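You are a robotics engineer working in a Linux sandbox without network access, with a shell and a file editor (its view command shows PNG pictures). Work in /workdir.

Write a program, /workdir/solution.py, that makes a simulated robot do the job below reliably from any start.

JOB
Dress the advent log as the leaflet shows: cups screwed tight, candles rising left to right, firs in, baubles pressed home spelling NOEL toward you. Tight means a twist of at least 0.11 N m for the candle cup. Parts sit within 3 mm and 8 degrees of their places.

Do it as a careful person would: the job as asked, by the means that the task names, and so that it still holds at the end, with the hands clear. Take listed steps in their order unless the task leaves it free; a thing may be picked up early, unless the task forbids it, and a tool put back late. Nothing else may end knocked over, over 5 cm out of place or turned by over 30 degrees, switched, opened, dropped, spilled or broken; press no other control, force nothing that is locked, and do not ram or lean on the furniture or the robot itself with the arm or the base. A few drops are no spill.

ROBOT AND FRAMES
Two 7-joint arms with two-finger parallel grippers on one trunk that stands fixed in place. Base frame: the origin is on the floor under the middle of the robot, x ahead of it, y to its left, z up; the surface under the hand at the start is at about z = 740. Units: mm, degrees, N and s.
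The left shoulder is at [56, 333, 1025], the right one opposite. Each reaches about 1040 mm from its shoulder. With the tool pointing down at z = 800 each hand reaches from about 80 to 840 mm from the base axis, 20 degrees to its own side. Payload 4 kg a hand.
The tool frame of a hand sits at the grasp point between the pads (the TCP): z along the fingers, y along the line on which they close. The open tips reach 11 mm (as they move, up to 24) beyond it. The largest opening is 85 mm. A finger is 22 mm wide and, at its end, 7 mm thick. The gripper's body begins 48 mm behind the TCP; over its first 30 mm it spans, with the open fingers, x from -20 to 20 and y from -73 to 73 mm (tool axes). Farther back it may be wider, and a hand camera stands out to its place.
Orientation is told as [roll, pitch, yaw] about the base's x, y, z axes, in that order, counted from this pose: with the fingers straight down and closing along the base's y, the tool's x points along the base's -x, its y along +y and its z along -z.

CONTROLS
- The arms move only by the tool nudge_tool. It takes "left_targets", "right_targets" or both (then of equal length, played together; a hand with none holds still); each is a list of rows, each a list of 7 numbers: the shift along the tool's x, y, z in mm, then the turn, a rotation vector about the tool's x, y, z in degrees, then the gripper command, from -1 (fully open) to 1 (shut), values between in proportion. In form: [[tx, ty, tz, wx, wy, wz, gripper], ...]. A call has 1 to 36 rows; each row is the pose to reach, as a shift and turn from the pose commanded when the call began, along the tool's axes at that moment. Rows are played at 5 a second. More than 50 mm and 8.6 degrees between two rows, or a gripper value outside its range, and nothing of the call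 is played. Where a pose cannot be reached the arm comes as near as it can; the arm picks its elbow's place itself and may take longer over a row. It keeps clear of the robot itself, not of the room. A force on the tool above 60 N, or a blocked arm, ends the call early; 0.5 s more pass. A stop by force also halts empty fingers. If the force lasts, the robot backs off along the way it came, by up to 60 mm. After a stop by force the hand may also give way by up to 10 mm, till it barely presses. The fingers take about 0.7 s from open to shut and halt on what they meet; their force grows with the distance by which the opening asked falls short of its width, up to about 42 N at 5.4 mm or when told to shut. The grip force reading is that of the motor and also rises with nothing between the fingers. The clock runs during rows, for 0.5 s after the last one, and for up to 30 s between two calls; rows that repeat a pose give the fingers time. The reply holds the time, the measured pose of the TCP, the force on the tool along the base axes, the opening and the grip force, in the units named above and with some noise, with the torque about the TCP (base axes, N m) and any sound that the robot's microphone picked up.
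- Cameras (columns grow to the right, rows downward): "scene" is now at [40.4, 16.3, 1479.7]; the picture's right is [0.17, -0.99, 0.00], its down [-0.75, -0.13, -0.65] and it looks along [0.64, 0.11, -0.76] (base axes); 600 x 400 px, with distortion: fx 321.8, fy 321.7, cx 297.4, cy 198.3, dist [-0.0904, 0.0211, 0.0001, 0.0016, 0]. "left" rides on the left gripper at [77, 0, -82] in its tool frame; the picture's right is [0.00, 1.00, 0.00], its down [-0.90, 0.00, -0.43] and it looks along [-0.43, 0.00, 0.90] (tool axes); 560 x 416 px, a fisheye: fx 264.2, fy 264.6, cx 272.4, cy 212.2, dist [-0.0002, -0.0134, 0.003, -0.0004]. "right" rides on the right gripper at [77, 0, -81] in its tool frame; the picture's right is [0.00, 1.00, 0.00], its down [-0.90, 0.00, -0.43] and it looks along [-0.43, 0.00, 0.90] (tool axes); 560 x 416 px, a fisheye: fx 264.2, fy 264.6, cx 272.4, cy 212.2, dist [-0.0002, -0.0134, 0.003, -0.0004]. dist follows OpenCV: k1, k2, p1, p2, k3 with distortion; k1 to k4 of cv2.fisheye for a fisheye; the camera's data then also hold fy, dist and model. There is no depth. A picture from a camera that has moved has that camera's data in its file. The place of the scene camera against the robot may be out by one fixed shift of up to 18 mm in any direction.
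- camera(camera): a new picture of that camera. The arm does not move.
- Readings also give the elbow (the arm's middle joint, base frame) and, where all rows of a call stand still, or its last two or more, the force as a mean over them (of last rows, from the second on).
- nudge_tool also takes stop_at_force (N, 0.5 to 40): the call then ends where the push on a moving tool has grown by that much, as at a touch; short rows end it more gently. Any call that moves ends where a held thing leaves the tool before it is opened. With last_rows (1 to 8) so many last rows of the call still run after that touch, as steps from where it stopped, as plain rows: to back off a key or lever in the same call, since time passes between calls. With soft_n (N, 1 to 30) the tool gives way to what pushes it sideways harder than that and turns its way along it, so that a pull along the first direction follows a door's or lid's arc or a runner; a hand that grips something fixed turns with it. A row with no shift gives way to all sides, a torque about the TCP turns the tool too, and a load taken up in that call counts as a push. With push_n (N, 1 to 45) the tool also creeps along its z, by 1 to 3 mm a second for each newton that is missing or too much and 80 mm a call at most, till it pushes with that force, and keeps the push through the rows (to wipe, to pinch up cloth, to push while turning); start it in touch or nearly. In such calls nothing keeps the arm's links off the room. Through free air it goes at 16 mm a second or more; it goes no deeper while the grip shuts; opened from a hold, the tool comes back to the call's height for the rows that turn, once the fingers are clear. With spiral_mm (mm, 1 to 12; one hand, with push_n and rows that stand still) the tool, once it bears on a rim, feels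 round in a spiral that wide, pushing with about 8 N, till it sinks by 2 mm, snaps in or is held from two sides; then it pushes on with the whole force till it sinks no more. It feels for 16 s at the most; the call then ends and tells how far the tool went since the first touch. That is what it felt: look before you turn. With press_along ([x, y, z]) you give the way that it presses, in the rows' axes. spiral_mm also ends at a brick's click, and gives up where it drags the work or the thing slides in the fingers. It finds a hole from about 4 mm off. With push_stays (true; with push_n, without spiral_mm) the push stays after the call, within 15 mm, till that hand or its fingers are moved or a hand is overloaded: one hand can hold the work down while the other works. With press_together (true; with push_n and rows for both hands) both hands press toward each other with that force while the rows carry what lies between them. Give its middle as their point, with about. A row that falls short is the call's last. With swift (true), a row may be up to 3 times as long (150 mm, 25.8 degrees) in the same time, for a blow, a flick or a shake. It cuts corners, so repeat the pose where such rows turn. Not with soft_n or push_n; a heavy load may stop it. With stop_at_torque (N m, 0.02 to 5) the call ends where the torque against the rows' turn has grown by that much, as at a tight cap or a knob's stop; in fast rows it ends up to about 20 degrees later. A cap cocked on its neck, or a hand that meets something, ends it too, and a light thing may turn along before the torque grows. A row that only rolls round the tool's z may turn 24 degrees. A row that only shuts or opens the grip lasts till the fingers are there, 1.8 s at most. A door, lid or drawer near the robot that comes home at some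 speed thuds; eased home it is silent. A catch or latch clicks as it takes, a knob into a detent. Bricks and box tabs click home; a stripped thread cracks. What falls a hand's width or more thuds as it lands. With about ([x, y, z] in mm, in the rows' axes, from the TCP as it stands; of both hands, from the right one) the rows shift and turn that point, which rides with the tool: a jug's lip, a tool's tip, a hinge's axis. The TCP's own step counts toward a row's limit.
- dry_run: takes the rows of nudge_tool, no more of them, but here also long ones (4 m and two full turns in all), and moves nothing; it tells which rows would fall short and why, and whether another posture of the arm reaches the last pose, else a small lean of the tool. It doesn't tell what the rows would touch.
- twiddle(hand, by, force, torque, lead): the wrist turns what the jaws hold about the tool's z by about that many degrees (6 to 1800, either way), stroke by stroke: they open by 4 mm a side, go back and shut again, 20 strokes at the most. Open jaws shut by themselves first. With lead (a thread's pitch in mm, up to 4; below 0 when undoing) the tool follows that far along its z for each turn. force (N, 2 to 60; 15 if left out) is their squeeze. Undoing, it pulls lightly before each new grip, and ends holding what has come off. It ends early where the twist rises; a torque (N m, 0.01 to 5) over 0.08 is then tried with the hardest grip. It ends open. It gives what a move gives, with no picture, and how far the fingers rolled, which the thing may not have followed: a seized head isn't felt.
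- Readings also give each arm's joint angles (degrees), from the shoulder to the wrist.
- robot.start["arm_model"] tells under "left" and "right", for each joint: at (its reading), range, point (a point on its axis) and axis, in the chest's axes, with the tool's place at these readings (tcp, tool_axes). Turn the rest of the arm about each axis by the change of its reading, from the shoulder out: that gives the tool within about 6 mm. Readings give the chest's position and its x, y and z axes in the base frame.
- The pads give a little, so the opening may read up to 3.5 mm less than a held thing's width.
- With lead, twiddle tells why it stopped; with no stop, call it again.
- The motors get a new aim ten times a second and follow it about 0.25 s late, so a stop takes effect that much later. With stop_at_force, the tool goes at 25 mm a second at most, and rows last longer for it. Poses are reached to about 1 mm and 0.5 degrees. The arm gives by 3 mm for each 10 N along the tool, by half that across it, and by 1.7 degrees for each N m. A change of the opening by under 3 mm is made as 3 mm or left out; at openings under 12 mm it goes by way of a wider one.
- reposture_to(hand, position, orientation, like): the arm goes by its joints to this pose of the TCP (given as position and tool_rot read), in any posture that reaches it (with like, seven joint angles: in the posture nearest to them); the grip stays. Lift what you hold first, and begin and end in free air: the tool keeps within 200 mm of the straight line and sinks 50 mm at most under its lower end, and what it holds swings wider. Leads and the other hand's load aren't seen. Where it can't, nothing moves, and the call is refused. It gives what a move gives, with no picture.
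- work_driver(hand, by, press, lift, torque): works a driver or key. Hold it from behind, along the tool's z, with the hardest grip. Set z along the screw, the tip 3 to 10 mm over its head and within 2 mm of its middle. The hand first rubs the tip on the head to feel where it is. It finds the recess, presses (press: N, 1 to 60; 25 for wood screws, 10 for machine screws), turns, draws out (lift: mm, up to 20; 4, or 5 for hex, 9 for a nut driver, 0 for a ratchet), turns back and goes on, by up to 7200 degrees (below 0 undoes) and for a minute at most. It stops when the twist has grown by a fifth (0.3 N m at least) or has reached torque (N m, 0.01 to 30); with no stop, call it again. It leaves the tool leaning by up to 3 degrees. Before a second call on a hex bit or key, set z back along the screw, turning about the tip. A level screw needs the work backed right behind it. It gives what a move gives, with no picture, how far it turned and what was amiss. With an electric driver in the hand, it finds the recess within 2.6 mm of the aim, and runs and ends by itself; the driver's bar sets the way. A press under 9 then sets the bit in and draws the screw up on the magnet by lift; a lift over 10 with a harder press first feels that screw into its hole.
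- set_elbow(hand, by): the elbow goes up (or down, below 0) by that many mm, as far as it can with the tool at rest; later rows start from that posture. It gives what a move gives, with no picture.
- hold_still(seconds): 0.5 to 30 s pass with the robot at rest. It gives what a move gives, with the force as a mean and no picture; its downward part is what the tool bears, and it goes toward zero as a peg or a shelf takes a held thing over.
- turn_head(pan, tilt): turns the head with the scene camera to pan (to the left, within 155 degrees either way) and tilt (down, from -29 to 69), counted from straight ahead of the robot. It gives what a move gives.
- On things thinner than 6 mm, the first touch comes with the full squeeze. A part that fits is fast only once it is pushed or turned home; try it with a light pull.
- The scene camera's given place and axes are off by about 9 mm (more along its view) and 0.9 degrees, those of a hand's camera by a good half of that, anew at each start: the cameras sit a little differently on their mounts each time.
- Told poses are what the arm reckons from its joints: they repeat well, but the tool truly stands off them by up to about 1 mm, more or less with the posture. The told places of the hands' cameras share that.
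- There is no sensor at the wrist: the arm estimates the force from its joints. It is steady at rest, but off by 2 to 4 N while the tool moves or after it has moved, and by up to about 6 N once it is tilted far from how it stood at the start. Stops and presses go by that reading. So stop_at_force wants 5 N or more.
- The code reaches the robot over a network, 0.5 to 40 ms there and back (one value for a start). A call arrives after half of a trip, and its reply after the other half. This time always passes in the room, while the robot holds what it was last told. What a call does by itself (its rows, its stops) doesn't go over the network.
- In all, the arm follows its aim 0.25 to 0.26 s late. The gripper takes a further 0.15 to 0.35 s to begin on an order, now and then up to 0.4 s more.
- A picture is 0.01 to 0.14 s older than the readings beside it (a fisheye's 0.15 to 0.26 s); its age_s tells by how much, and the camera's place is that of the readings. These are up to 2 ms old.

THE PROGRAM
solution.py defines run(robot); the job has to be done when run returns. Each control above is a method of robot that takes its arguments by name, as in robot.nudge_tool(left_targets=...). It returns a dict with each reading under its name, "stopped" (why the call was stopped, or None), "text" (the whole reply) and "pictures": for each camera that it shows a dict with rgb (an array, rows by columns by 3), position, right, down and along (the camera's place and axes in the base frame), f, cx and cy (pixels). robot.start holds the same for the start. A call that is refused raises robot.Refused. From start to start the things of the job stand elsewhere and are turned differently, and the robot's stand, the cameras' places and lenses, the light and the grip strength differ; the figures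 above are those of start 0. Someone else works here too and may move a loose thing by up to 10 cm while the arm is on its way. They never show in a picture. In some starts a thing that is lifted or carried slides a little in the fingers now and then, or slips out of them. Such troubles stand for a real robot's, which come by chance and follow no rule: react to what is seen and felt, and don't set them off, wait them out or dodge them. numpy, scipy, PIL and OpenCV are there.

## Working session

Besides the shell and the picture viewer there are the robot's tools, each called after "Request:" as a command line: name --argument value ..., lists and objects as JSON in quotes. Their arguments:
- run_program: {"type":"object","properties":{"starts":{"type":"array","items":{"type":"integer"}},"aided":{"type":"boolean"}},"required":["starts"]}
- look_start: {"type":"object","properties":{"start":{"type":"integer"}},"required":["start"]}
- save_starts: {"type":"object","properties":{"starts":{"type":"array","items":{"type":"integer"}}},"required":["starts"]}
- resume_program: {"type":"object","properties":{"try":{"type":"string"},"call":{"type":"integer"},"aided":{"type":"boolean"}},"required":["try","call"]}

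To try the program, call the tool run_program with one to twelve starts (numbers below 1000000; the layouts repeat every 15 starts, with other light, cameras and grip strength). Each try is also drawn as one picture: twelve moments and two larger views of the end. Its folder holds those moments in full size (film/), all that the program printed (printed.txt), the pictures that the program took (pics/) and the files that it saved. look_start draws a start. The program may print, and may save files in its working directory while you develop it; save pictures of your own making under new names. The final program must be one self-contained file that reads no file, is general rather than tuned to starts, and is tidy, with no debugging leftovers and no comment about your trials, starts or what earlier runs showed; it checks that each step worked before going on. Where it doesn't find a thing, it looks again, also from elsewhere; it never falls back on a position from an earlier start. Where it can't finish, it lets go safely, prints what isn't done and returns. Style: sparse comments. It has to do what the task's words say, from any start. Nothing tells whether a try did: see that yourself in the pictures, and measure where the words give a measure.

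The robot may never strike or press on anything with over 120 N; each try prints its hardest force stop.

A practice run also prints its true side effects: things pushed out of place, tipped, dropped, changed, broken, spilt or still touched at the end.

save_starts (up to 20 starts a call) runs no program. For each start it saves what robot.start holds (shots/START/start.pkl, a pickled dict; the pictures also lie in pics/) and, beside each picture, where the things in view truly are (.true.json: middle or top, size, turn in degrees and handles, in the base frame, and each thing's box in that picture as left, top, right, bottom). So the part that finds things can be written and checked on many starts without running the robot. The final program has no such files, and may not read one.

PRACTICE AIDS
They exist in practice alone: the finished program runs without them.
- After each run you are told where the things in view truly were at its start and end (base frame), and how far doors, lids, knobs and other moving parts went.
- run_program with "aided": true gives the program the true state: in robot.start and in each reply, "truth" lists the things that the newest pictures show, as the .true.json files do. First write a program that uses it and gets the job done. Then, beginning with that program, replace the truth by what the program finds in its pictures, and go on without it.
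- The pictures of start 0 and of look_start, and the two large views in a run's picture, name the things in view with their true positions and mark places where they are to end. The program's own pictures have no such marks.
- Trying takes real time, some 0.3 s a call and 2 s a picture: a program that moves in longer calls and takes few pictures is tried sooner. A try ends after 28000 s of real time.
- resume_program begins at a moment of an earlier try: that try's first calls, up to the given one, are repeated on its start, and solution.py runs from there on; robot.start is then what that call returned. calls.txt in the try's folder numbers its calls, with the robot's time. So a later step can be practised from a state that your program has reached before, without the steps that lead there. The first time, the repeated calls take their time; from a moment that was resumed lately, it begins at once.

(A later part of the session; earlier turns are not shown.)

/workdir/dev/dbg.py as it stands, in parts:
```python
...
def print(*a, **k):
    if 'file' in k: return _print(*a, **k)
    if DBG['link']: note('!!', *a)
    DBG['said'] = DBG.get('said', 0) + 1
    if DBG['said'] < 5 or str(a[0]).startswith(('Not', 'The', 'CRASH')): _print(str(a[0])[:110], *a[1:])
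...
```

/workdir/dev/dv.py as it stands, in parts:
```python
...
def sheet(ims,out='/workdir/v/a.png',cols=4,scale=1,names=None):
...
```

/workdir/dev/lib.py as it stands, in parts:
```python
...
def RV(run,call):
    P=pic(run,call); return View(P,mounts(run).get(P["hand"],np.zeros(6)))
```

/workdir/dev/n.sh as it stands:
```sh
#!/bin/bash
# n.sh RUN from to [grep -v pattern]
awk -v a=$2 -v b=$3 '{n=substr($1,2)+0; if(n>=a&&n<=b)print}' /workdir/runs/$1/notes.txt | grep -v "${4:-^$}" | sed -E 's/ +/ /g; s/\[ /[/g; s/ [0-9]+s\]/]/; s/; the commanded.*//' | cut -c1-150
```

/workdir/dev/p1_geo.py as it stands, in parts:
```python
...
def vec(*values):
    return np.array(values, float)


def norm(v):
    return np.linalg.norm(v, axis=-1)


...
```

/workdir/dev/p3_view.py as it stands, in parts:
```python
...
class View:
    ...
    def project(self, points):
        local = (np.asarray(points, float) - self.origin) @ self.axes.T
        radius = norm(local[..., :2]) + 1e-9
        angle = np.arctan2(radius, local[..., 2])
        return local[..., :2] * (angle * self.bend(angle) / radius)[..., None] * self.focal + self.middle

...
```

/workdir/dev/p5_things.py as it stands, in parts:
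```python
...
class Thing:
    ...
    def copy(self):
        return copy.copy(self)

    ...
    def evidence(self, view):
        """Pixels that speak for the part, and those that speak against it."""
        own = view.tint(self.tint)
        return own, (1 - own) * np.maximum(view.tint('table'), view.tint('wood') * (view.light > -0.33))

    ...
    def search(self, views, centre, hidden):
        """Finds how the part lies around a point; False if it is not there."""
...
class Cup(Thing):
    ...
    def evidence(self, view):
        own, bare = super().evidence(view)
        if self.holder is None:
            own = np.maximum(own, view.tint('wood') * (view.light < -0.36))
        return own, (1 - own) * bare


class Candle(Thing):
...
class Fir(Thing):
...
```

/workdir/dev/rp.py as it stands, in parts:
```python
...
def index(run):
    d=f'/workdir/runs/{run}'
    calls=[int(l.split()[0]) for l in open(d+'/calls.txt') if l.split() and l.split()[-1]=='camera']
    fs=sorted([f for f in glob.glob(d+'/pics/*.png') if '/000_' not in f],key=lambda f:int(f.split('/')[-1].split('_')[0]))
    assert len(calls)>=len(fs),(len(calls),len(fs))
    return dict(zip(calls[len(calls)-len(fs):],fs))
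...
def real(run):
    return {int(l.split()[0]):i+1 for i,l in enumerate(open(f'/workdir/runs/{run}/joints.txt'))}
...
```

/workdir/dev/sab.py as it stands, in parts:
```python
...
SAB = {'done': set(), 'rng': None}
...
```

Request:
run_program --starts '[55,53,54,45,46,47,49,50]' --aided true

```text
start 55: the program ran to its end; ended at 3071 s after 1309 calls; force stops 0; side effects: none; picture: runs/020_start55/film.png
truly, at the start (base frame, mm): birch log middle [611.0, -59.0, 768.0], turned 54.0 degrees; advent candle middle [705.0, -432.0, 775.0], turned -85.0 degrees; advent candle middle [763.0, -363.0, 783.0], turned -85.0 degrees; advent candle middle [699.0, -369.0, 790.0], turned -85.0 degrees; advent candle middle [768.0, -427.0, 798.0], turned -85.0 degrees; flat fir middle [747.0, 255.0, 794.0], turned -90.0 degrees; flat fir middle [747.0, 175.0, 794.0], turned -90.0 degrees; candle cup middle [506.0, -274.0, 754.0], turned -90.0 degrees; letter bauble middle [665.0, 180.0, 779.0], turned -90.0 degrees; candle cup middle [531.0, -368.0, 754.0], turned -160.0 degrees; letter bauble middle [420.0, 215.0, 757.0], turned -97.0 degrees; candle cup middle [675.0, -296.0, 754.0], turned 74.0 degrees; letter bauble middle [642.0, 317.0, 757.0], turned -69.0 degrees; candle cup middle [624.0, -382.0, 754.0], turned -93.0 degrees; letter bauble middle [590.0, 180.0, 779.0], turned -90.0 degrees; tree topper middle [555.0, 620.0, 781.0], turned -90.0 degrees
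truly, at the end (base frame, mm): birch log middle [482.0, -78.0, 768.0], turned -89.0 degrees; advent candle middle [510.0, 22.0, 830.0], turned 150.0 degrees; advent candle middle [511.0, -44.0, 838.0], turned -85.0 degrees; advent candle middle [512.0, -110.0, 845.0], turned -86.0 degrees; advent candle middle [514.0, -176.0, 853.0], turned -88.0 degrees; flat fir middle [486.0, -230.0, 819.0], turned 91.0 degrees; flat fir middle [478.0, 75.0, 819.0], turned 91.0 degrees; candle cup middle [509.0, 22.0, 799.0], turned -33.0 degrees; letter bauble middle [449.0, 21.0, 805.0], turned -89.0 degrees; candle cup middle [514.0, -176.0, 799.0], turned -156.0 degrees; letter bauble middle [451.0, -45.0, 805.0], turned -88.0 degrees; candle cup middle [511.0, -44.0, 799.0], turned 75.0 degrees; letter bauble middle [453.0, -111.0, 805.0], turned -87.0 degrees; candle cup middle [513.0, -110.0, 799.0], turned -92.0 degrees; letter bauble middle [454.0, -177.0, 805.0], turned -89.0 degrees; tree topper middle [555.0, 620.0, 781.0], turned -90.0 degrees
cup 1: the cup is no longer where it was seen
cup 2: the right arm was stopped: stopped in row 9 (right hand): the held thing left the tool; the commanded p
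cup 3: the cup is no longer where it was seen
cup 4: the cup is no longer where it was seen
The log is dressed.

start 53: the program ran to its end; ended at 3985 s after 2006 calls; force stops 0; side effects: none; picture: runs/020_start53/film.png
truly, at the start (base frame, mm): birch log middle [671.0, 33.0, 768.0], turned -84.0 degrees; advent candle middle [741.0, -320.0, 775.0], turned -91.0 degrees; advent candle middle [806.0, -258.0, 783.0], turned -91.0 degrees; advent candle middle [742.0, -256.0, 790.0], turned -91.0 degrees; advent candle middle [805.0, -322.0, 798.0], turned -91.0 degrees; flat fir middle [779.0, 352.0, 794.0], turned -87.0 degrees; flat fir middle [783.0, 272.0, 794.0], turned -87.0 degrees; candle cup middle [421.0, -37.0, 754.0], turned -57.0 degrees; letter bauble middle [701.0, 273.0, 779.0], turned -87.0 degrees; candle cup middle [403.0, -183.0, 754.0], turned 148.0 degrees; letter bauble middle [483.0, 351.0, 757.0], turned -136.0 degrees; candle cup middle [507.0, -103.0, 754.0], turned -90.0 degrees; letter bauble middle [698.0, 343.0, 779.0], turned -87.0 degrees; candle cup middle [472.0, -246.0, 754.0], turned -178.0 degrees; letter bauble middle [517.0, 156.0, 757.0], turned -13.0 degrees; pick rack middle [699.0, 308.0, 750.0], turned -87.0 degrees
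truly, at the end (base frame, mm): birch log middle [491.0, 10.0, 768.0], turned -90.0 degrees; advent candle middle [521.0, 109.0, 830.0], turned -92.0 degrees; advent candle middle [806.0, -258.0, 783.0], turned -91.0 degrees; advent candle middle [521.0, -23.0, 845.0], turned 149.0 degrees; advent candle middle [521.0, -89.0, 853.0], turned -92.0 degrees; flat fir middle [491.0, -142.0, 819.0], turned -90.0 degrees; flat fir middle [491.0, 162.0, 819.0], turned 90.0 degrees; candle cup middle [521.0, -23.0, 799.0], turned -56.0 degrees; letter bauble middle [461.0, 109.0, 805.0], turned -90.0 degrees; candle cup middle [521.0, -89.0, 799.0], turned 133.0 degrees; letter bauble middle [461.0, 43.0, 805.0], turned -89.0 degrees; candle cup middle [521.0, 74.0, 799.0], turned -101.0 degrees; letter bauble middle [461.0, -23.0, 805.0], turned -89.0 degrees; candle cup middle [521.0, 109.0, 799.0], turned -177.0 degrees; letter bauble middle [461.0, -89.0, 805.0], turned -91.0 degrees
cup 1: the cup has left the fingers
cup 1: the cup is no longer where it was seen
cup 1: the cup is no longer where it was seen
cup 1: the cup does not go in
Not done: cup 2, candle 2

start 54: the program ran to its end; ended at 4055 s after 1738 calls; force stops 0; side effects: none; picture: runs/020_start54/film.png
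truly, at the start (base frame, mm): birch log middle [691.0, 18.0, 768.0], turned -79.0 degrees; advent candle middle [781.0, -308.0, 775.0], turned -86.0 degrees; advent candle middle [840.0, -239.0, 783.0], turned -86.0 degrees; advent candle middle [776.0, -244.0, 790.0], turned -86.0 degrees; advent candle middle [845.0, -303.0, 798.0], turned -86.0 degrees; flat fir middle [760.0, 340.0, 794.0], turned -91.0 degrees; flat fir middle [759.0, 260.0, 794.0], turned -91.0 degrees; candle cup middle [551.0, -296.0, 754.0], turned -160.0 degrees; letter bauble middle [677.0, 267.0, 779.0], turned -91.0 degrees; candle cup middle [368.0, -328.0, 754.0], turned -126.0 degrees; letter bauble middle [443.0, 373.0, 757.0], turned -83.0 degrees; candle cup middle [532.0, -149.0, 754.0], turned -94.0 degrees; letter bauble middle [723.0, 421.0, 757.0], turned -9.0 degrees; candle cup middle [560.0, -241.0, 754.0], turned -63.0 degrees; letter bauble middle [532.0, 91.0, 757.0], turned -140.0 degrees; pick rack middle [677.0, 302.0, 750.0], turned -91.0 degrees
truly, at the end (base frame, mm): birch log middle [489.0, 18.0, 768.0], turned -91.0 degrees; advent candle middle [521.0, 116.0, 830.0], turned 28.0 degrees; advent candle middle [520.0, 50.0, 838.0], turned 30.0 degrees; advent candle middle [518.0, -15.0, 845.0], turned -88.0 degrees; advent candle middle [517.0, -81.0, 853.0], turned -91.0 degrees; flat fir middle [583.0, 33.0, 786.0], turned -91.0 degrees; flat fir middle [485.0, -133.0, 819.0], turned 89.0 degrees; candle cup middle [518.0, -16.0, 799.0], turned -139.0 degrees; letter bauble middle [461.0, 118.0, 805.0], turned -89.0 degrees; candle cup middle [521.0, 116.0, 799.0], turned -156.0 degrees; letter bauble middle [460.0, 52.0, 805.0], turned -90.0 degrees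; candle cup middle [520.0, 50.0, 799.0], turned -5.0 degrees; letter bauble middle [458.0, -14.0, 805.0], turned -88.0 degrees; candle cup middle [516.0, -81.0, 799.0], turned -60.0 degrees; letter bauble middle [456.0, -80.0, 805.0], turned -91.0 degrees
cup 1: the cup has left the fingers
cup 2: the cup has left the fingers
candle 4: the candle has left the fingers
candle 3: the candle has left the fingers
Not done: fir 1

start 45: the program ran to its end; ended at 3876 s after 1647 calls; force stops 0; side effects: none; picture: runs/020_start45/film.png
truly, at the start (base frame, mm): birch log middle [650.0, 55.0, 768.0], turned -123.0 degrees; advent candle middle [719.0, -250.0, 775.0], turned -90.0 degrees; advent candle middle [783.0, -186.0, 783.0], turned -90.0 degrees; advent candle middle [719.0, -186.0, 790.0], turned -90.0 degrees; advent candle middle [783.0, -250.0, 798.0], turned -90.0 degrees; flat fir middle [768.0, 393.0, 794.0], turned -88.0 degrees; flat fir middle [771.0, 313.0, 794.0], turned -88.0 degrees; candle cup middle [557.0, -175.0, 754.0], turned -95.0 degrees; letter bauble middle [688.0, 316.0, 779.0], turned -88.0 degrees; candle cup middle [437.0, -261.0, 754.0], turned 57.0 degrees; letter bauble middle [482.0, 368.0, 757.0], turned -128.0 degrees; candle cup middle [630.0, -174.0, 754.0], turned -52.0 degrees; letter bauble middle [642.0, 470.0, 757.0], turned 6.0 degrees; candle cup middle [647.0, -247.0, 754.0], turned 112.0 degrees; letter bauble middle [412.0, 253.0, 757.0], turned 101.0 degrees; pick rack middle [687.0, 351.0, 750.0], turned -88.0 degrees
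truly, at the end (base frame, mm): birch log middle [494.0, 56.0, 768.0], turned -89.0 degrees; advent candle middle [522.0, 155.0, 830.0], turned -91.0 degrees; advent candle middle [523.0, 89.0, 838.0], turned -89.0 degrees; advent candle middle [719.0, -186.0, 790.0], turned -90.0 degrees; advent candle middle [783.0, -250.0, 798.0], turned -90.0 degrees; flat fir middle [492.0, 208.0, 819.0], turned -89.0 degrees; flat fir middle [495.0, -96.0, 819.0], turned 91.0 degrees; candle cup middle [523.0, 155.0, 799.0], turned -113.0 degrees; letter bauble middle [463.0, 155.0, 805.0], turned -90.0 degrees; candle cup middle [510.0, -148.0, 755.0], turned 78.0 degrees; letter bauble middle [463.0, 89.0, 805.0], turned -90.0 degrees; candle cup middle [523.0, 89.0, 799.0], turned -50.0 degrees; letter bauble middle [464.0, 23.0, 805.0], turned -88.0 degrees; candle cup middle [649.0, -228.0, 755.0], turned 165.0 degrees; letter bauble middle [464.0, -43.0, 805.0], turned -92.0 degrees
cup 1: the cup is no longer where it was seen
cup 1: the cup has left the fingers
cup 1: the cup cannot be gripped where it is
cup 1: the cup cannot be gripped where it is
Not done: cup 3, cup 4, candle 4, candle 3

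start 46: the program ran to its end; ended at 2392 s after 987 calls; force stops 0; side effects: none; picture: runs/020_start46/film.png
truly, at the start (base frame, mm): birch log middle [716.0, -80.0, 768.0], turned -92.0 degrees; advent candle middle [710.0, -416.0, 775.0], turned -82.0 degrees; advent candle middle [764.0, -344.0, 783.0], turned -82.0 degrees; advent candle middle [701.0, -353.0, 790.0], turned -82.0 degrees; advent candle middle [773.0, -407.0, 798.0], turned -82.0 degrees; flat fir middle [765.0, 281.0, 794.0], turned -89.0 degrees; flat fir middle [767.0, 201.0, 794.0], turned -89.0 degrees; candle cup middle [493.0, -261.0, 754.0], turned 17.0 degrees; letter bauble middle [685.0, 204.0, 779.0], turned -89.0 degrees; candle cup middle [531.0, -410.0, 754.0], turned -36.0 degrees; letter bauble middle [399.0, 130.0, 757.0], turned -76.0 degrees; candle cup middle [581.0, -208.0, 754.0], turned 107.0 degrees; letter bauble middle [618.0, 319.0, 765.0], turned 132.0 degrees; candle cup middle [627.0, -311.0, 754.0], turned -89.0 degrees; letter bauble middle [513.0, 71.0, 757.0], turned -101.0 degrees; pick rack middle [684.0, 239.0, 750.0], turned -89.0 degrees
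truly, at the end (base frame, mm): birch log middle [490.0, -60.0, 768.0], turned -92.0 degrees; advent candle middle [523.0, 38.0, 830.0], turned -94.0 degrees; advent candle middle [521.0, -27.0, 838.0], turned -91.0 degrees; advent candle middle [519.0, -94.0, 845.0], turned -90.0 degrees; advent candle middle [518.0, -159.0, 853.0], turned -91.0 degrees; flat fir middle [486.0, -211.0, 819.0], turned -92.0 degrees; flat fir middle [494.0, 92.0, 819.0], turned -91.0 degrees; candle cup middle [521.0, -27.0, 799.0], turned 21.0 degrees; letter bauble middle [463.0, 40.0, 805.0], turned -92.0 degrees; candle cup middle [519.0, -93.0, 799.0], turned -35.0 degrees; letter bauble middle [461.0, -26.0, 805.0], turned -93.0 degrees; candle cup middle [523.0, 39.0, 799.0], turned 109.0 degrees; letter bauble middle [459.0, -92.0, 805.0], turned -91.0 degrees; candle cup middle [518.0, -159.0, 799.0], turned 70.0 degrees; letter bauble middle [458.0, -158.0, 805.0], turned -94.0 degrees; tree topper middle [555.0, 620.0, 781.0], turned -90.0 degrees
cup 2: the cup has left the fingers
cup 4: the cup has left the fingers
candle 3: the candle has left the fingers
fir 2: the fir has left the fingers
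The log is dressed.

start 47: the program ran to its end; ended at 4513 s after 1874 calls; force stops 0; side effects: none; picture: runs/020_start47/film.png
truly, at the start (base frame, mm): birch log middle [629.0, 50.0, 768.0], turned 51.0 degrees; advent candle middle [723.0, -271.0, 775.0], turned -87.0 degrees; advent candle middle [784.0, -204.0, 783.0], turned -87.0 degrees; advent candle middle [720.0, -207.0, 790.0], turned -87.0 degrees; advent candle middle [787.0, -267.0, 798.0], turned -87.0 degrees; flat fir middle [747.0, 355.0, 794.0], turned -90.0 degrees; flat fir middle [747.0, 275.0, 794.0], turned -90.0 degrees; candle cup middle [530.0, -226.0, 754.0], turned 62.0 degrees; letter bauble middle [665.0, 280.0, 779.0], turned -90.0 degrees; candle cup middle [473.0, -297.0, 754.0], turned -106.0 degrees; letter bauble middle [497.0, 313.0, 757.0], turned 74.0 degrees; candle cup middle [593.0, -173.0, 754.0], turned -77.0 degrees; letter bauble middle [715.0, 424.0, 757.0], turned 0.0 degrees; candle cup middle [652.0, -236.0, 754.0], turned -84.0 degrees; letter bauble middle [590.0, 280.0, 779.0], turned -90.0 degrees; pick rack middle [665.0, 315.0, 750.0], turned -90.0 degrees
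truly, at the end (base frame, mm): birch log middle [531.0, 62.0, 768.0], turned -101.0 degrees; advent candle middle [579.0, 154.0, 830.0], turned 137.0 degrees; advent candle middle [567.0, 89.0, 838.0], turned 17.0 degrees; advent candle middle [555.0, 24.0, 845.0], turned -103.0 degrees; advent candle middle [787.0, -267.0, 798.0], turned -87.0 degrees; flat fir middle [503.0, -87.0, 819.0], turned 79.0 degrees; flat fir middle [753.0, 229.0, 750.0], turned -110.0 degrees; candle cup middle [567.0, 89.0, 799.0], turned 51.0 degrees; letter bauble middle [520.0, 165.0, 805.0], turned -101.0 degrees; candle cup middle [543.0, -40.0, 802.0], turned -160.0 degrees; letter bauble middle [508.0, 100.0, 805.0], turned -99.0 degrees; candle cup middle [579.0, 154.0, 799.0], turned -86.0 degrees; letter bauble middle [496.0, 35.0, 805.0], turned -98.0 degrees; candle cup middle [555.0, 24.0, 799.0], turned -103.0 degrees; letter bauble middle [484.0, -30.0, 805.0], turned -100.0 degrees
cup 1: the cup has left the fingers
cup 3: the cup is no longer where it was seen
cup 4: the cup is no longer where it was seen
cup 4: no cup for this place is in sight
Not done: cup 4, candle 4, fir 1

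start 49: the program ran to its end; ended at 4079 s after 1679 calls; force stops 0; side effects: log bauble on the floor; picture: runs/020_start49/film.png
truly, at the start (base frame, mm): birch log middle [697.0, -65.0, 768.0], turned -104.0 degrees; advent candle middle [751.0, -373.0, 775.0], turned -117.0 degrees; advent candle middle [837.0, -346.0, 783.0], turned -117.0 degrees; advent candle middle [780.0, -316.0, 790.0], turned -117.0 degrees; advent candle middle [808.0, -403.0, 798.0], turned -117.0 degrees; flat fir middle [747.0, 255.0, 794.0], turned -90.0 degrees; flat fir middle [747.0, 175.0, 794.0], turned -90.0 degrees; candle cup middle [539.0, -174.0, 754.0], turned 180.0 degrees; letter bauble middle [665.0, 180.0, 779.0], turned -90.0 degrees; candle cup middle [546.0, -433.0, 754.0], turned -32.0 degrees; letter bauble middle [489.0, 329.0, 757.0], turned 75.0 degrees; candle cup middle [613.0, -365.0, 754.0], turned -116.0 degrees; letter bauble middle [665.0, 250.0, 779.0], turned -90.0 degrees; candle cup middle [605.0, -307.0, 754.0], turned -107.0 degrees; letter bauble middle [379.0, 156.0, 757.0], turned 100.0 degrees; pick rack middle [665.0, 215.0, 750.0], turned -90.0 degrees
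truly, at the end (base frame, mm): birch log middle [494.0, -79.0, 768.0], turned -91.0 degrees; advent candle middle [527.0, 20.0, 830.0], turned -92.0 degrees; advent candle middle [525.0, -47.0, 838.0], turned -90.0 degrees; advent candle middle [524.0, -112.0, 845.0], turned -88.0 degrees; advent candle middle [522.0, -179.0, 853.0], turned -92.0 degrees; flat fir middle [498.0, 73.0, 819.0], turned 90.0 degrees; flat fir middle [491.0, -231.0, 819.0], turned 88.0 degrees; candle cup middle [527.0, 19.0, 799.0], turned -179.0 degrees; letter bauble middle [467.0, 21.0, 805.0], turned -91.0 degrees; candle cup middle [525.0, -47.0, 799.0], turned -31.0 degrees; candle cup middle [522.0, -179.0, 799.0], turned -113.0 degrees; letter bauble middle [464.0, -111.0, 805.0], turned -90.0 degrees; candle cup middle [524.0, -113.0, 799.0], turned -96.0 degrees; letter bauble middle [462.0, -177.0, 805.0], turned -91.0 degrees; tree topper middle [555.0, 620.0, 781.0], turned -90.0 degrees
fir 2: the fir has left the fingers
fir 2: the fir cannot be gripped where it is
fir 1: the fir cannot be gripped where it is
fir 1: the fir cannot be gripped where it is
Not done: bauble 2

start 50: the program ran to its end; ended at 15173 s after 6700 calls; force stops 0; side effects: none; picture: runs/020_start50/film.png
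truly, at the start (base frame, mm): birch log middle [702.0, -83.0, 768.0], turned 104.0 degrees; advent candle middle [707.0, -401.0, 775.0], turned -80.0 degrees; advent candle middle [759.0, -327.0, 783.0], turned -80.0 degrees; advent candle middle [696.0, -338.0, 790.0], turned -80.0 degrees; advent candle middle [770.0, -390.0, 798.0], turned -80.0 degrees; flat fir middle [752.0, 251.0, 794.0], turned -91.0 degrees; flat fir middle [751.0, 171.0, 794.0], turned -91.0 degrees; candle cup middle [551.0, -186.0, 754.0], turned 163.0 degrees; letter bauble middle [669.0, 177.0, 779.0], turned -91.0 degrees; candle cup middle [422.0, -327.0, 754.0], turned 60.0 degrees; letter bauble middle [472.0, 312.0, 757.0], turned 94.0 degrees; candle cup middle [545.0, -293.0, 754.0], turned -106.0 degrees; letter bauble middle [626.0, 303.0, 763.0], turned 125.0 degrees; candle cup middle [606.0, -353.0, 754.0], turned -103.0 degrees; letter bauble middle [485.0, 131.0, 757.0], turned 108.0 degrees; pick rack middle [669.0, 212.0, 750.0], turned -91.0 degrees
truly, at the end (base frame, mm): birch log middle [488.0, -77.0, 768.0], turned -92.0 degrees; advent candle middle [521.0, 22.0, 830.0], turned -90.0 degrees; advent candle middle [519.0, -44.0, 838.0], turned -89.0 degrees; advent candle middle [517.0, -111.0, 845.0], turned -90.0 degrees; advent candle middle [770.0, -390.0, 798.0], turned -80.0 degrees; flat fir middle [687.0, 11.0, 754.0], turned 88.0 degrees; flat fir middle [729.0, 54.0, 754.0], turned 92.0 degrees; candle cup middle [448.0, -174.0, 799.0], turned 159.0 degrees; letter bauble middle [461.0, 23.0, 805.0], turned -90.0 degrees; candle cup middle [521.0, 21.0, 799.0], turned 61.0 degrees; letter bauble middle [459.0, -43.0, 805.0], turned -90.0 degrees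; candle cup middle [519.0, -45.0, 799.0], turned -134.0 degrees; letter bauble middle [457.0, -109.0, 805.0], turned -88.0 degrees; candle cup middle [517.0, -111.0, 799.0], turned -101.0 degrees; letter bauble middle [425.0, 331.0, 757.0], turned 1.0 degrees; tree topper middle [555.0, 620.0, 781.0], turned -90.0 degrees
cup 1: the cup has left the fingers
cup 2: the cup has left the fingers
cup 4: no cup for this place is in sight
cup 4: no cup for this place is in sight
Not done: cup 4, candle 4, fir 2, fir 1, bauble 4
```

```bash
cd /workdir/dev && cat > k.sh <<'E'
#!/bin/bash
# k.sh RUN from to [pattern]
./n.sh $1 $2 $3 | grep -E "${4:-SABO|!!|search|hollow|not found|laid|pull out}" | sed -E 's/SABOTAGE /SAB /; s/\.[0-9]+//g; s/\. / /g; s/\.\]/]/g; s/tilt /t/; s/yaw /y/; s/ is no longer where it was seen/ GONE/; s/ has left the fingers/ LEFT/; s/ cannot be gripped where it is/ NOGRIP/' | cut -c1-105 | awk '{k=$0; sub(/^[^ ]* /,"",k); if(k!=p)print; p=k}'
E
chmod +x k.sh; sed -i 's/s\/\\.\[0-9\]+\/\/g; /s\/([0-9])\\.[0-9]?([] ])\/\\1\\2\/g; /' k.sh; cat k.sh | tail -1 | cut -c1-200; ./k.sh 020_start45 0 900
```

```text
./n.sh $1 $2 $3 | grep -E "${4:-SABO|!!|search|hollow|not found|laid|pull out}" | sed -E 's/SABOTAGE /SAB /; s/([0-9])\.[0-9]?([] ])/\1\2/g; s/\. / /g; s/\.\]/]/g; s/tilt /t/; s/yaw /y/; s/ is no long
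[54] laid [395 335 762] err [-0 1 0] t62/62 y-90/-89
[113] not found cup [438 -259 754 ] err [-90 7 0 ] t0/0 y-90/55 m 0.00 c 0.00 r 0.00
[113] !! cup 1: the cup GONE
[129] search cup True [528 -267 754] err [-0 -0 0] t0/0 y-80/55 m 0.97 c 0.81
[129] hollow True err [-0 0 0 ] t0/0 y-80/55
[138] SAB drop cup [526 -136 883]
[142] !! cup 1: the cup LEFT
[161] search cup True [509 -148 756] err [-0 -0 1] t94/84 y-175/78 m 0.85 c 0.85
[163] hollow True err [-0 -1 -0 ] t90/84 y3/78
[167] !! cup 1: the cup NOGRIP
[179] search cup True [508 -149 757] err [-1 -1 2] t96/84 y-15/78 m 0.85 c 0.84
[181] hollow True err [-2 -0 1] t84/84 y166/78
[185] !! cup 1: the cup NOGRIP
[197] search cup True [509 -148 757] err [-1 -0 2] t96/84 y-25/78 m 0.85 c 0.84
[199] hollow True err [-2 -0 1] t84/84 y157/78
[203] !! cup 1: the cup NOGRIP
[215] search cup True [509 -148 756] err [-0 -0 1] t96/84 y-11/78 m 0.86 c 0.85
[217] hollow True err [-2 -1 1] t84/84 y171/78
[221] !! cup 1: the cup NOGRIP
[233] search cup True [509 -148 757 ] err [-0 -0 2 ] t95/84 y-5/78 m 0.86 c 0.85
[235] hollow True err [-0 -0 -0 ] t90/84 y-178/78
[239] !! cup 2: the cup NOGRIP
[251] search cup True [508 -148 757] err [-1 -0 2] t83/84 y167/78 m 0.85 c 0.85
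[253] hollow True err [-2 -0 1] t83/84 y167/78
[258] !! cup 2: the cup NOGRIP
[270] search cup True [509 -148 756] err [-0 -0 1] t84/84 y8/78 m 0.86 c 0.85
[272] hollow True err [-1 -0 1] t84/84 y10/78
[276] !! cup 2: the cup NOGRIP
[288] search cup True [509 -149 757 ] err [-0 -1 2 ] t83/84 y51/78 m 0.85 c 0.85
[290] hollow True err [-1 -0 1] t83/84 y52/78
[294] !! cup 2: the cup NOGRIP
[306] search cup True [509 -149 757] err [-1 -1 2] t97/84 y-104/78 m 0.86 c 0.84
[308] hollow True err [-1 -0 0 ] t90/84 y83/78
[312] !! cup 2: the cup NOGRIP
[324] search cup True [509 -149 757] err [-0 -1 2] t97/84 y-14/78 m 0.84 c 0.84
[326] hollow True err [-2 -0 1] t83/84 y167/78
[331] !! cup 2: the cup NOGRIP
[343] search cup True [509 -149 757] err [-0 -1 2] t83/84 y18/78 m 0.84 c 0.84
[345] hollow True err [-1 -0 1] t83/84 y20/78
[350] !! cup 3: the cup NOGRIP
[362] search cup True [509 -149 757] err [-0 -1 2] t97/84 y-40/78 m 0.85 c 0.85
[364] hollow True err [-1 -0 1] t83/84 y141/78
[368] !! cup 3: the cup NOGRIP
[380] search cup True [509 -149 757 ] err [-0 -1 2 ] t95/84 y-12/78 m 0.86 c 0.85
[382] hollow True err [-1 -0 -0 ] t90/84 y-178/78
[386] !! cup 3: the cup NOGRIP
[398] search cup True [509 -149 757] err [-1 -1 2] t97/84 y-30/78 m 0.86 c 0.84
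[400] hollow True err [-2 -0 1] t83/84 y151/78
[404] !! cup 3: the cup NOGRIP
[416] search cup True [508 -149 757] err [-1 -1 2] t97/84 y-162/78 m 0.85 c 0.85
[418] hollow True err [-1 -1 1] t83/84 y18/78
[423] !! cup 3: the cup NOGRIP
[435] search cup True [509 -148 757] err [-0 -0 2] t86/84 y-0/78 m 0.85 c 0.84
[437] hollow True err [-0 -1 -0] t90/84 y0/78
[441] !! cup 3: the cup NOGRIP
[453] search cup True [509 -149 757] err [-0 -1 2] t96/84 y-149/78 m 0.85 c 0.84
[455] hollow True err [-2 -0 1] t84/84 y32/78
[459] !! cup 4: the cup NOGRIP
[471] search cup True [509 -148 757] err [-0 -0 2] t94/84 y-21/78 m 0.86 c 0.85
[473] hollow True err [-0 -0 -0 ] t90/84 y-178/78
[477] !! cup 4: the cup NOGRIP
[489] search cup True [509 -149 757] err [-1 -1 2] t96/84 y-10/78 m 0.85 c 0.84
[491] hollow True err [-2 -1 1] t84/84 y170/78
[495] !! cup 4: the cup NOGRIP
[507] search cup True [509 -148 757] err [-0 -0 2] t98/84 y-107/78 m 0.85 c 0.84
[509] hollow True err [-0 -0 0 ] t90/84 y-87/78
[513] !! cup 4: the cup NOGRIP
[525] search cup True [509 -149 756] err [-0 -1 1] t82/84 y2/78 m 0.86 c 0.85
[527] hollow True err [-2 -0 1] t82/84 y3/78
[531] !! cup 4: the cup NOGRIP
[543] search cup True [509 -148 757 ] err [-0 -0 2 ] t97/84 y-161/78 m 0.86 c 0.85
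[545] hollow True err [-2 -0 1] t83/84 y20/78
[549] !! cup 4: the cup NOGRIP
[549] !! candle 4: its cup is missing
[549] !! candle 3: its cup is missing
[549] !! candle 2: its cup is missing
[549] !! candle 1: its cup is missing
[676] SAB drop bauble [549 218 896]
[679] !! bauble 1: the bauble LEFT
[737] SAB askew
[755] pull out
[767] !! bauble 1: the letter stood askew
[777] laid [368 0 762] err [-0 2 0] t62/62 y-31/-7
```

```bash
cd /workdir/dev && cat > k.py <<'E'
import sys,re
run=sys.argv[1]; a,b=(int(x) for x in sys.argv[2:4]) if len(sys.argv)>3 else (0,99999)
pat=sys.argv[4] if len(sys.argv)>4 else 'SABO|!!|pull out'
out=[];seen={}
for l in open(f'/workdir/runs/{run}/notes.txt'):
    m=re.match(r'\[(\d+) \d+s\] (.*)',l)
    if not m or not a<=int(m[1])<=b or not re.search(pat,l): continue
    t=m[2]
    for x,y in (('SABOTAGE drop','DROP'),('SABOTAGE ',''),(' is no longer where it was seen',' GONE'),(' has left the fingers',' LEFT'),(' cannot be gripped where it is',' NOGRIP'),('tilt ','t'),('yaw ','y'),(' for this place is in sight',' SEEN'),('!! ',''),('the ','')): t=t.replace(x,y)
    if 'is missing' in t or t.endswith('LEFT') and out and 'DROP' in out[-1][1]: continue
    t=re.sub(r'(?<![\d.])-?\d+\.\d*(?=[ \]])',lambda m:m[0] if re.match(r'0\.\d\d',m[0]) else str(round(float(m[0]))),t); t=re.sub(' +',' ',t).replace('[ ','[').replace(' ]',']')[:100]
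    key=re.sub(r'^\w+ \d: ','',t)
    if out and out[-1][3]==key: out[-1][2]+=1
    else: out.append([m[1],t,1,key])
print(' | '.join(f'{n} {t}'+(f' x{c}' if c>1 else '') for n,t,c,_ in out))
E
for s in 55 53 54 46 47 49 50; do echo "-- $s"; python3 k.py 020_start$s; done
```

```text
-- 55
167 cup 1: cup GONE | 232 cup 2: right arm was stopped: stopped in row 9 (right hand): held thing left tool; commanded pose is | 309 cup 3: cup GONE x2 | 523 DROP candle [663 -319 950] | 587 DROP candle [578 -127 935] | 671 DROP candle [660 -329 921] | 781 DROP fir [597 120 917] | 848 DROP bauble [523 78 896] | 971 DROP bauble [548 167 897] | 1066 bauble 2: bauble does not go in | 1125 askew | 1144 pull out | 1156 bauble 2: letter stood askew | 1309 The log is dressed.
-- 53
158 DROP cup [509 84 883] | 207 cup 1: cup GONE x2 | 409 cup 1: cup does not go in x7 | 1225 DROP cup [394 -239 883] | 1251 cup 4: cup GONE | 1319 DROP candle [694 -230 965] | 1377 DROP candle [574 -80 950] | 1406 candle 3: right arm was stopped: stopped in row 1 (right hand): held thing left tool; commanded pose | 1524 DROP fir [544 -50 918] | 1621 DROP fir [716 249 918] | 1698 askew | 1716 pull out | 1728 bauble 1: letter stood askew | 1958 cup 2: cup NOGRIP x6 | 2006 Not done: cup 2, candle 2
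-- 54
129 DROP cup [411 -202 884] | 183 DROP cup [481 -155 884] | 333 DROP candle [728 -224 964] | 391 DROP candle [626 -110 950] | 450 DROP candle [612 -33 935] | 531 DROP candle [649 -93 920] | 609 DROP fir [582 33 917] | 727 fir 1: no fir SEEN x6 | 987 DROP bauble [562 190 896] | 1016 bauble 1: bauble GONE | 1108 DROP bauble [526 189 896] | 1234 askew | 1252 pull out | 1266 bauble 3: letter stood askew | 1453 fir 1: no fir SEEN x6 | 1738 Not done: fir 1
-- 46
185 DROP cup [439 -290 884] | 263 DROP cup [588 -256 884] | 377 DROP candle [605 -214 950] | 488 DROP fir [565 -72 917] | 751 askew | 770 pull out | 785 bauble 3: letter stood askew | 987 The log is dressed.
-- 47
155 DROP cup [487 -127 884] | 275 cup 3: cup GONE x2 | 434 cup 4: no cup SEEN x5 | 726 DROP candle [575 -68 950] | 792 DROP candle [724 -145 935] | 886 DROP candle [647 -131 920] | 1005 DROP fir [695 257 917] | 1030 fir 1: fir NOGRIP x5 | 1133 DROP bauble [469 -21 896] | 1292 askew | 1311 pull out | 1325 bauble 3: letter stood askew | 1406 cup 4: cup GONE | 1501 cup 4: cup does not get tight | 1563 cup 4: no cup SEEN x4 | 1782 fir 1: fir NOGRIP x6 | 1874 Not done: cup 4, candle 4, fir 1
-- 49
333 DROP fir [620 14 917] | 360 fir 2: fir NOGRIP x7 | 943 DROP bauble [544 86 896] | 1059 DROP bauble [545 148 896] | 1094 bauble 2: no bauble SEEN x5 | 1251 DROP bauble [486 -90 896] | 1446 DROP fir [484 59 917] | 1551 bauble 2: no bauble SEEN x6 | 1679 Not done: bauble 2
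-- 50
261 DROP cup [436 -199 884] | 335 DROP cup [511 -84 884] | 528 cup 4: no cup SEEN x6 | 1077 DROP fir [690 140 916] | 1110 fir 2: left arm was stopped: stopped in row 5 (left hand): held thing left tool; commanded pose is n | 1261 fir 2: no fir SEEN x10 | 2645 askew | 2664 pull out | 2677 bauble 2: letter stood askew | 2888 bauble 3: bauble does not go in x7 | 3780 cup 4: no cup SEEN x6 | 4354 fir 2: no fir SEEN x12 | 6105 bauble 4: bauble does not go in x3 | 6422 bauble 4: letter has turned out of sight | 6566 bauble 4: bauble does not go in x2 | 6700 Not done: cup 4, candle 4, fir 2, fir 1, bauble 4
```

```bash
cd /workdir/dev && P='search|hollow|not found|laid|take|!!'; python3 k.py 020_start50 335 530 "$P" | cut -c1-1300; echo; python3 k.py 020_start50 1077 1262 "$P" | cut -c1-1300; echo;  python3 k.py 020_start54 609 728 "$P" | cut -c1-900; echo; python3 k.py 020_start47 255 435 "$P" | cut -c1-1400
```

```text
338 cup 2: cup LEFT | 357 search cup False [464 -149 798] err [1 -1 -1] t11/0 y-136/163 m 0.77 c 0.93 | 367 search cup True [652 -90 755] err [0 0 0] t91/90 y-78/70 m 0.96 c 0.89 | 369 hollow True err [0 0 0] t90/90 y109/70 | 373 take cup [653 -90 767] 160 err [0 0 0] t90/90 y110/70 m 0.96 | 381 laid [424 -336 755] err [6 -2 0] t90/86 y90/178 | 392 search cup True [419 -334 754] err [1 0 -1] t95/86 y-75/178 m 0.95 c 0.89 | 394 hollow False err [0 -1 0] t90/86 y-91/178 | 397 take cup [419 -348 765] -90 err [0 0 0] t90/86 y90/178 m 0.93 | 423 take cup [607 -353 768] -30 err [1 0 0] t0/0 y-90/-103 m 0.97 | 453 search cup False [466 -148 796] err [3 0 -3] t161/0 y179/163 m 0.70 c 0.85 | 464 search cup False [514 -193 699] err [51 -45 -100] t111/0 y38/163 m 0.50 c 0.60 | 489 search cup False [466 -112 725] err [3 36 -74] t127/0 y-138/163 m 0.44 c 0.50 | 501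 search cup False [479 -63 691] err [-40 -19 -108] t96/0 y-65/-134 m 0.31 c 0.33 | 519 search cup False [461 -132 760] err [-1 16 -39] t128/0 y-141/163 m 0.50 c 0.58 | 528 cup 4: no cup SEEN

1081 fir 2: fir LEFT | 1100 search fir False [690 10 748] err [3 -1 -6] t102/106 y-111/88 m 0.54 c 0.51 | 1105 take fir [750 171 820] -91 err [0 0 0] t0/0 y-91/-91 m 0.99 | 1110 fir 2: left arm was stopped: stopped in row 5 (left hand): held thing left tool; commanded pose is n | 1127 search fir False [706 62 771] err [-22 8 17] t83/106 y48/92 m 0.47 c 0.64 | 1139 search fir False [703 51 769] err [-26 -3 15] t88/106 y-134/92 m 0.45 c 0.53 | 1150 search fir False [665 409 747] err [-64 355 -7] t90/106 y-91/92 m 0.52 c 0.59 | 1164 search fir False [665 410 749] err [-64 356 -5] t88/106 y-60/92 m 0.52 c 0.58 | 1174 search fir False [665 410 749] err [-64 356 -5] t87/106 y-73/92 m 0.52 c 0.58 | 1188 search fir False [665 417 745] err [-64 363 -9] t94/106 y123/92 m 0.52 c 0.59 | 1198 search fir False [665 472 746] err [-64 418 -8] t94/106 y-60/92 m 0.52 c 0.59 | 1213 search fir False [714 62 766] err [-15 8 12] t46/106 y164/92 m 0.45 c 0.51 | 1226 search fir False [665 410 750] err [-64 356 -4] t85/106 y-65/92 m 0.54 c 0.61 | 1238 search fir False [665 410 750] err [-64 356 -4] t86/106 y-56/92 m 0.55 c 0.62 | 1251 search fir False [664 409 746] err [-65 355 -8] t89/106 y-88/92 m 0.52 c 0.60 | 1261 fir 2: no fir SEEN

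613 fir 2: fir LEFT | 630 search fir False [582 33 786] err [-1 0 0] t0/0 y88/-91 m 0.91 c 0.42 | 636 take fir [758 260 820] -92 err [-2 0 0] t0/0 y-92/-91 m 0.99 | 694 search fir False [665 508 748] err [82 475 -38] t90/0 y-88/-91 m 0.53 c 0.60 | 705 search fir False [582 34 786] err [-1 0 0] t1/0 y88/-91 m 0.89 c 0.34 | 727 fir 1: no fir SEEN

275 not found cup [541 -212 754] err [30 -71 -45] t0/0 y-90/-107 m 0.00 c 0.00 r 0.00 | 275 cup 3: cup GONE | 293 search cup False [510 -140 799] err [-1 1 0] t84/0 y-57/-107 m 0.76 c 0.90 | 306 search cup False [512 -140 796] err [1 1 -3] t19/0 y-71/-107 m 0.75 c 0.91 | 319 search cup False [555 -130 698] err [44 11 -101] t90/0 y19/-107 m 0.32 c 0.38 | 330 search cup True [652 -236 755] err [0 0 1] t179/0 y108/-84 m 0.95 c 0.90 | 330 hollow True err [1 1 0] t0/0 y-72/-84 | 333 take cup [652 -236 768] -20 err [0 0 0] t0/0 y-72/-84 m 0.95 | 356 not found cup [541 -211 754] err [30 -70 -45] t0/0 y-90/-107 m 0.00 c 0.00 r 0.00 | 356 cup 4: cup GONE | 374 search cup False [509 -139 800] err [-2 2 1] t77/0 y28/-107 m 0.77 c 0.92 | 387 search cup False [512 -140 797] err [1 1 -2] t162/0 y-3/-107 m 0.75 c 0.91 | 399 search cup False [552 -135 699] err [40 6 -100] t89/0 y-154/-107 m 0.33 c 0.40 | 426 search cup False [511 -141 799] err [0 1 0] t175/0 y-155/-107 m 0.79 c 0.91 | 434 cup 4: no cup SEEN
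```

```bash
cd /workdir/dev && cat g3.py g4.py dv.py | head -60; sed -n '/def tint/,/def unobstructed/p' p3_view.py; ls ../runs/020_start50/d_search* | wc -l
```

```text
from f2 import *
import sys
def load(run,c):
    d=pickle.load(open(f'/workdir/runs/{run}/d_refit_{c}.pkl','rb')); t=d['thing']
    cs=[k for k in sorted(index(run)) if k<=real(run)[c]][-len(d['origins']):]
    Vs=[RV(run,k) for k in cs]
    for V,o,a in zip(Vs,d['origins'],d['axes']): V.origin,V.axes=o,a
    th={'cup':lambda:Cup(t['foot'],t['R']),'candle':lambda:Candle(t['foot'],t['R'],t['length']),'fir':lambda:Fir(t['foot'],t['R']),'bauble':lambda:Bauble(t['foot'],t['letter'],t['R'])}[t['name']]()
    th.foot=t['foot'].copy(); th.holder='hand'
    return d,th,Vs
if __name__=='__main__':
    ims=[]
    for a in sys.argv[1:]:
        run,c=a.split(':'); d,th,Vs=load(run,int(c))
        ims+=[overlay(V,th,z=5,pad=22) for V in Vs]
    sheet(ims,cols=6,scale=0.8)
from g3 import *
def cases(pat,name):
    for f in sorted(glob.glob(f'/workdir/runs/{pat}*/d_refit_*.pkl')):
        run=f.split('/')[-2]; c=int(f.split('_')[-1][:-4]); d=pickle.load(open(f,'rb'))
        if d['thing']['name']==name and len(d['origins'])==1 and d['truth']: yield (run,c,*load(run,c))
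if __name__=='__main__':
  E=[]
  for run,c,d,th,Vs in cases('015','bauble'):
    R=d['R']; t=d['truth']
    if t['tilt']>2: continue
    true=vec(*t['centre'])+UP*(44.5-34); e0=(th.middle-true)@R
    s=th.copy().fit_ball(Vs,(5,.4,5),R); e=(s.middle-true)@R; E.append(e)
    if norm(e)>2 or norm(e0)>2: print(run[-2:],c,th.letter,'lean %.0f'%angle_between(R[:,2],-UP),'before',e0,'after',e,'round %.2f'%s.roundness)
  print(len(E),np.median(E,0),np.std(E,0))
import pickle,cv2,numpy as np
def D(n,run='010'): return pickle.load(open(f'/workdir/runs/{run}_start{n}/data.pkl','rb'))
def sheet(ims,out='/workdir/v/a.png',cols=4,scale=1,names=None):
    L=[]
    for i,im in enumerate(ims):
        im=np.clip(im,0,255).astype(np.uint8)
        if im.ndim==2: im=np.dstack([im]*3)
        im=cv2.resize(np.ascontiguousarray(im[...,::-1]),None,fx=scale,fy=scale,interpolation=cv2.INTER_AREA if scale<1 else cv2.INTER_CUBIC)
        if names: cv2.putText(im,str(names[i]),(3,14),0,0.5,(0,255,255),1)
        L.append(im)
    H=max(i.shape[0] for i in L);W=max(i.shape[1] for i in L)
    L=[cv2.copyMakeBorder(i,0,H-i.shape[0],0,W-i.shape[1],0) for i in L]
    while len(L)%cols: L.append(np.zeros_like(L[0]))
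    cv2.imwrite(out,np.vstack([np.hstack(L[j:j+cols]) for j in range(0,len(L),cols)]))
    def tint(self, name):
        """How much each pixel looks like a material, from 0 to 1."""
        if name not in self.tints:
            share = 1.0
            for image, (low, high) in zip((self.warm, self.yellow, self.light), TINTS[name]):
                if low is not None:
                    share = share * np.clip(0.5 + (image - low) / (0.03 + 0.4 * abs(low)), 0, 1)
                if high is not None:
                    share = share * np.clip(0.5 + (high - image) / (0.03 + 0.4 * abs(high)), 0, 1)
            self.tints[name] = share.astype(np.float32)
        return self.tints[name]

    def marks(self):
        """Pixels at the middles of dark spots in wood."""
        if 'marks' not in self.tints:
            bright = np.exp(self.light)
            around = cv2.morphologyEx(bright, cv2.MORPH_CLOSE, np.ones((17, 17), np.uint8))
            depth = 1 - bright / around
            labels, _ = ndimage.label((depth > 0.42) & (around > 0.45))
            spots = []
            for i, box in enumerate(ndimage.find_objects(labels), 1):
                box = tuple(slice(max(s.start - 5, 0), s.stop + 5) for s in box)
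                reach = ndimage.distance_transform_edt(labels[box] != i)
                ring = (reach > 2.5) & (reach < 4.5)
                if self.tint('wood')[box][ring].mean() > 0.8 and depth[box][ring].max() < 0.36:
                    weight = np.maximum(depth[box] - 0.2, 0) * (reach < 2.5)
                    spots.append(np.average(self.pixels[box].reshape(-1, 2), 0, weight.ravel()))
            self.tints['marks'] = np.reshape(spots, (-1, 2))
        return self.tints['marks']
308
```

```bash
cd /workdir/dev && grep -n "TINTS = " -A10 p3_view.py | head -12; grep -n "def overlay" -A12 c7.py | head -16; cat > s1.py <<'E'
from f2 import *
import sys
def load(run,c,kind='search'):
    d=pickle.load(open(f'/workdir/runs/{run}/d_{kind}_{c}.pkl','rb')); t=d['thing']
    cs=[k for k in sorted(index(run)) if k<=real(run)[c]][-len(d['origins']):]
    Vs=[RV(run,k) for k in cs]
    for V,o,a in zip(Vs,d['origins'],d['axes']): V.origin,V.axes=o,a
    th={'cup':lambda:Cup(t['foot'],t['R']),'candle':lambda:Candle(t['foot'],t['R'],t['length']),'fir':lambda:Fir(t['foot'],t['R'])}[t['name']]()
    return d,th,Vs
def crop(V,c,r,img=None,n=150):
    u=V.project(c); k=r*V.focal[0]/norm(c-V.origin)
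    M=np.array([[n/2/k,0,n/2-u[0]*n/2/k],[0,n/2/k,n/2-u[1]*n/2/k]])
    return cv2.warpAffine(V.rgb if img is None else img,M,(n,n),flags=cv2.INTER_LINEAR)
if __name__=='__main__':
    ims=[]
    for a in sys.argv[1:]:
        run,c=a.split(':'); d,th,Vs=load('020_start'+run,int(c)); c=vec(*d['truth']['centre']); r=th.length/2+22
        ims+=[crop(V,c,r,pic('020_start'+run,k)['rgb'].copy()) for V,k in zip(Vs,[k for k in sorted(index('020_start'+run)) if k<=real('020_start'+run)[int(a.split(':')[1])]][-4:])]
        ims+=[crop(V,c,r,(255*np.dstack([th.evidence(V)[1],th.evidence(V)[0],0*V.light])).astype(np.uint8)) for V in Vs]
    sheet(ims,cols=8)
E
python3 s1.py 50:357 47:293 50:1100 54:630 45:161 50:392
```

```text
8:TINTS = {
9-    'table': ((-0.06, 0.06), (-0.1, 0.085), (-0.8, None)),
10-    'wood': ((0.065, 0.32), (0.13, 0.52), (-0.8, None)),
11-    'brass': ((0.08, 0.62), (0.43, None), (-2.2, None)),
12-    'red': ((0.36, None), (None, 0.27), (-2.6, None)),
13-    'green': ((None, -0.14), (0.1, None), (-2.2, None)),
14-    'blue': ((None, -0.16), (None, -0.12), (-2.6, None)),
15-    'copper': ((0.33, 0.85), (0.18, 0.62), (-2.2, -0.4)),
16-    'champagne': ((0.02, 0.095), (0.085, 0.25), (-0.9, None)),
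17-}
18-
6:def overlay(V,th,z=3,pad=25):
7-    px=V.project(th.body()); lo=np.clip(px.min(0)-pad,0,V.size).astype(int); hi=np.clip(px.max(0)+pad,0,V.size).astype(int)
8-    im=np.ascontiguousarray(np.clip(np.exp(V.logs[lo[1]:hi[1],lo[0]:hi[0]])*190,0,255).astype(np.uint8))
9-    z=min(z,300/max(im.shape[:2])); im=cv2.resize(im,None,fx=z,fy=z,interpolation=cv2.INTER_CUBIC)
10-    for s in th.solids()+([th.sphere()] if isinstance(th,Bauble) else []):
11-        h=cv2.convexHull(np.round((((V.project(s)-lo+.5)*z-.5)*16)).astype(np.int32)); cv2.polylines(im,[h],True,(0,255,255),1,cv2.LINE_AA,4)
12-    return im[::-1,::-1]
13-if __name__=='__main__':
14-  ims=[]
15-  for n in (16,19,20,28):
16-    d=D(n); T=d['T']; t0=time.time()
17-    for i in (0,1):
18-        c=vec(*of(T,'candle cup')[i]['centre']); V=VW(n,f'cup{i}')
```

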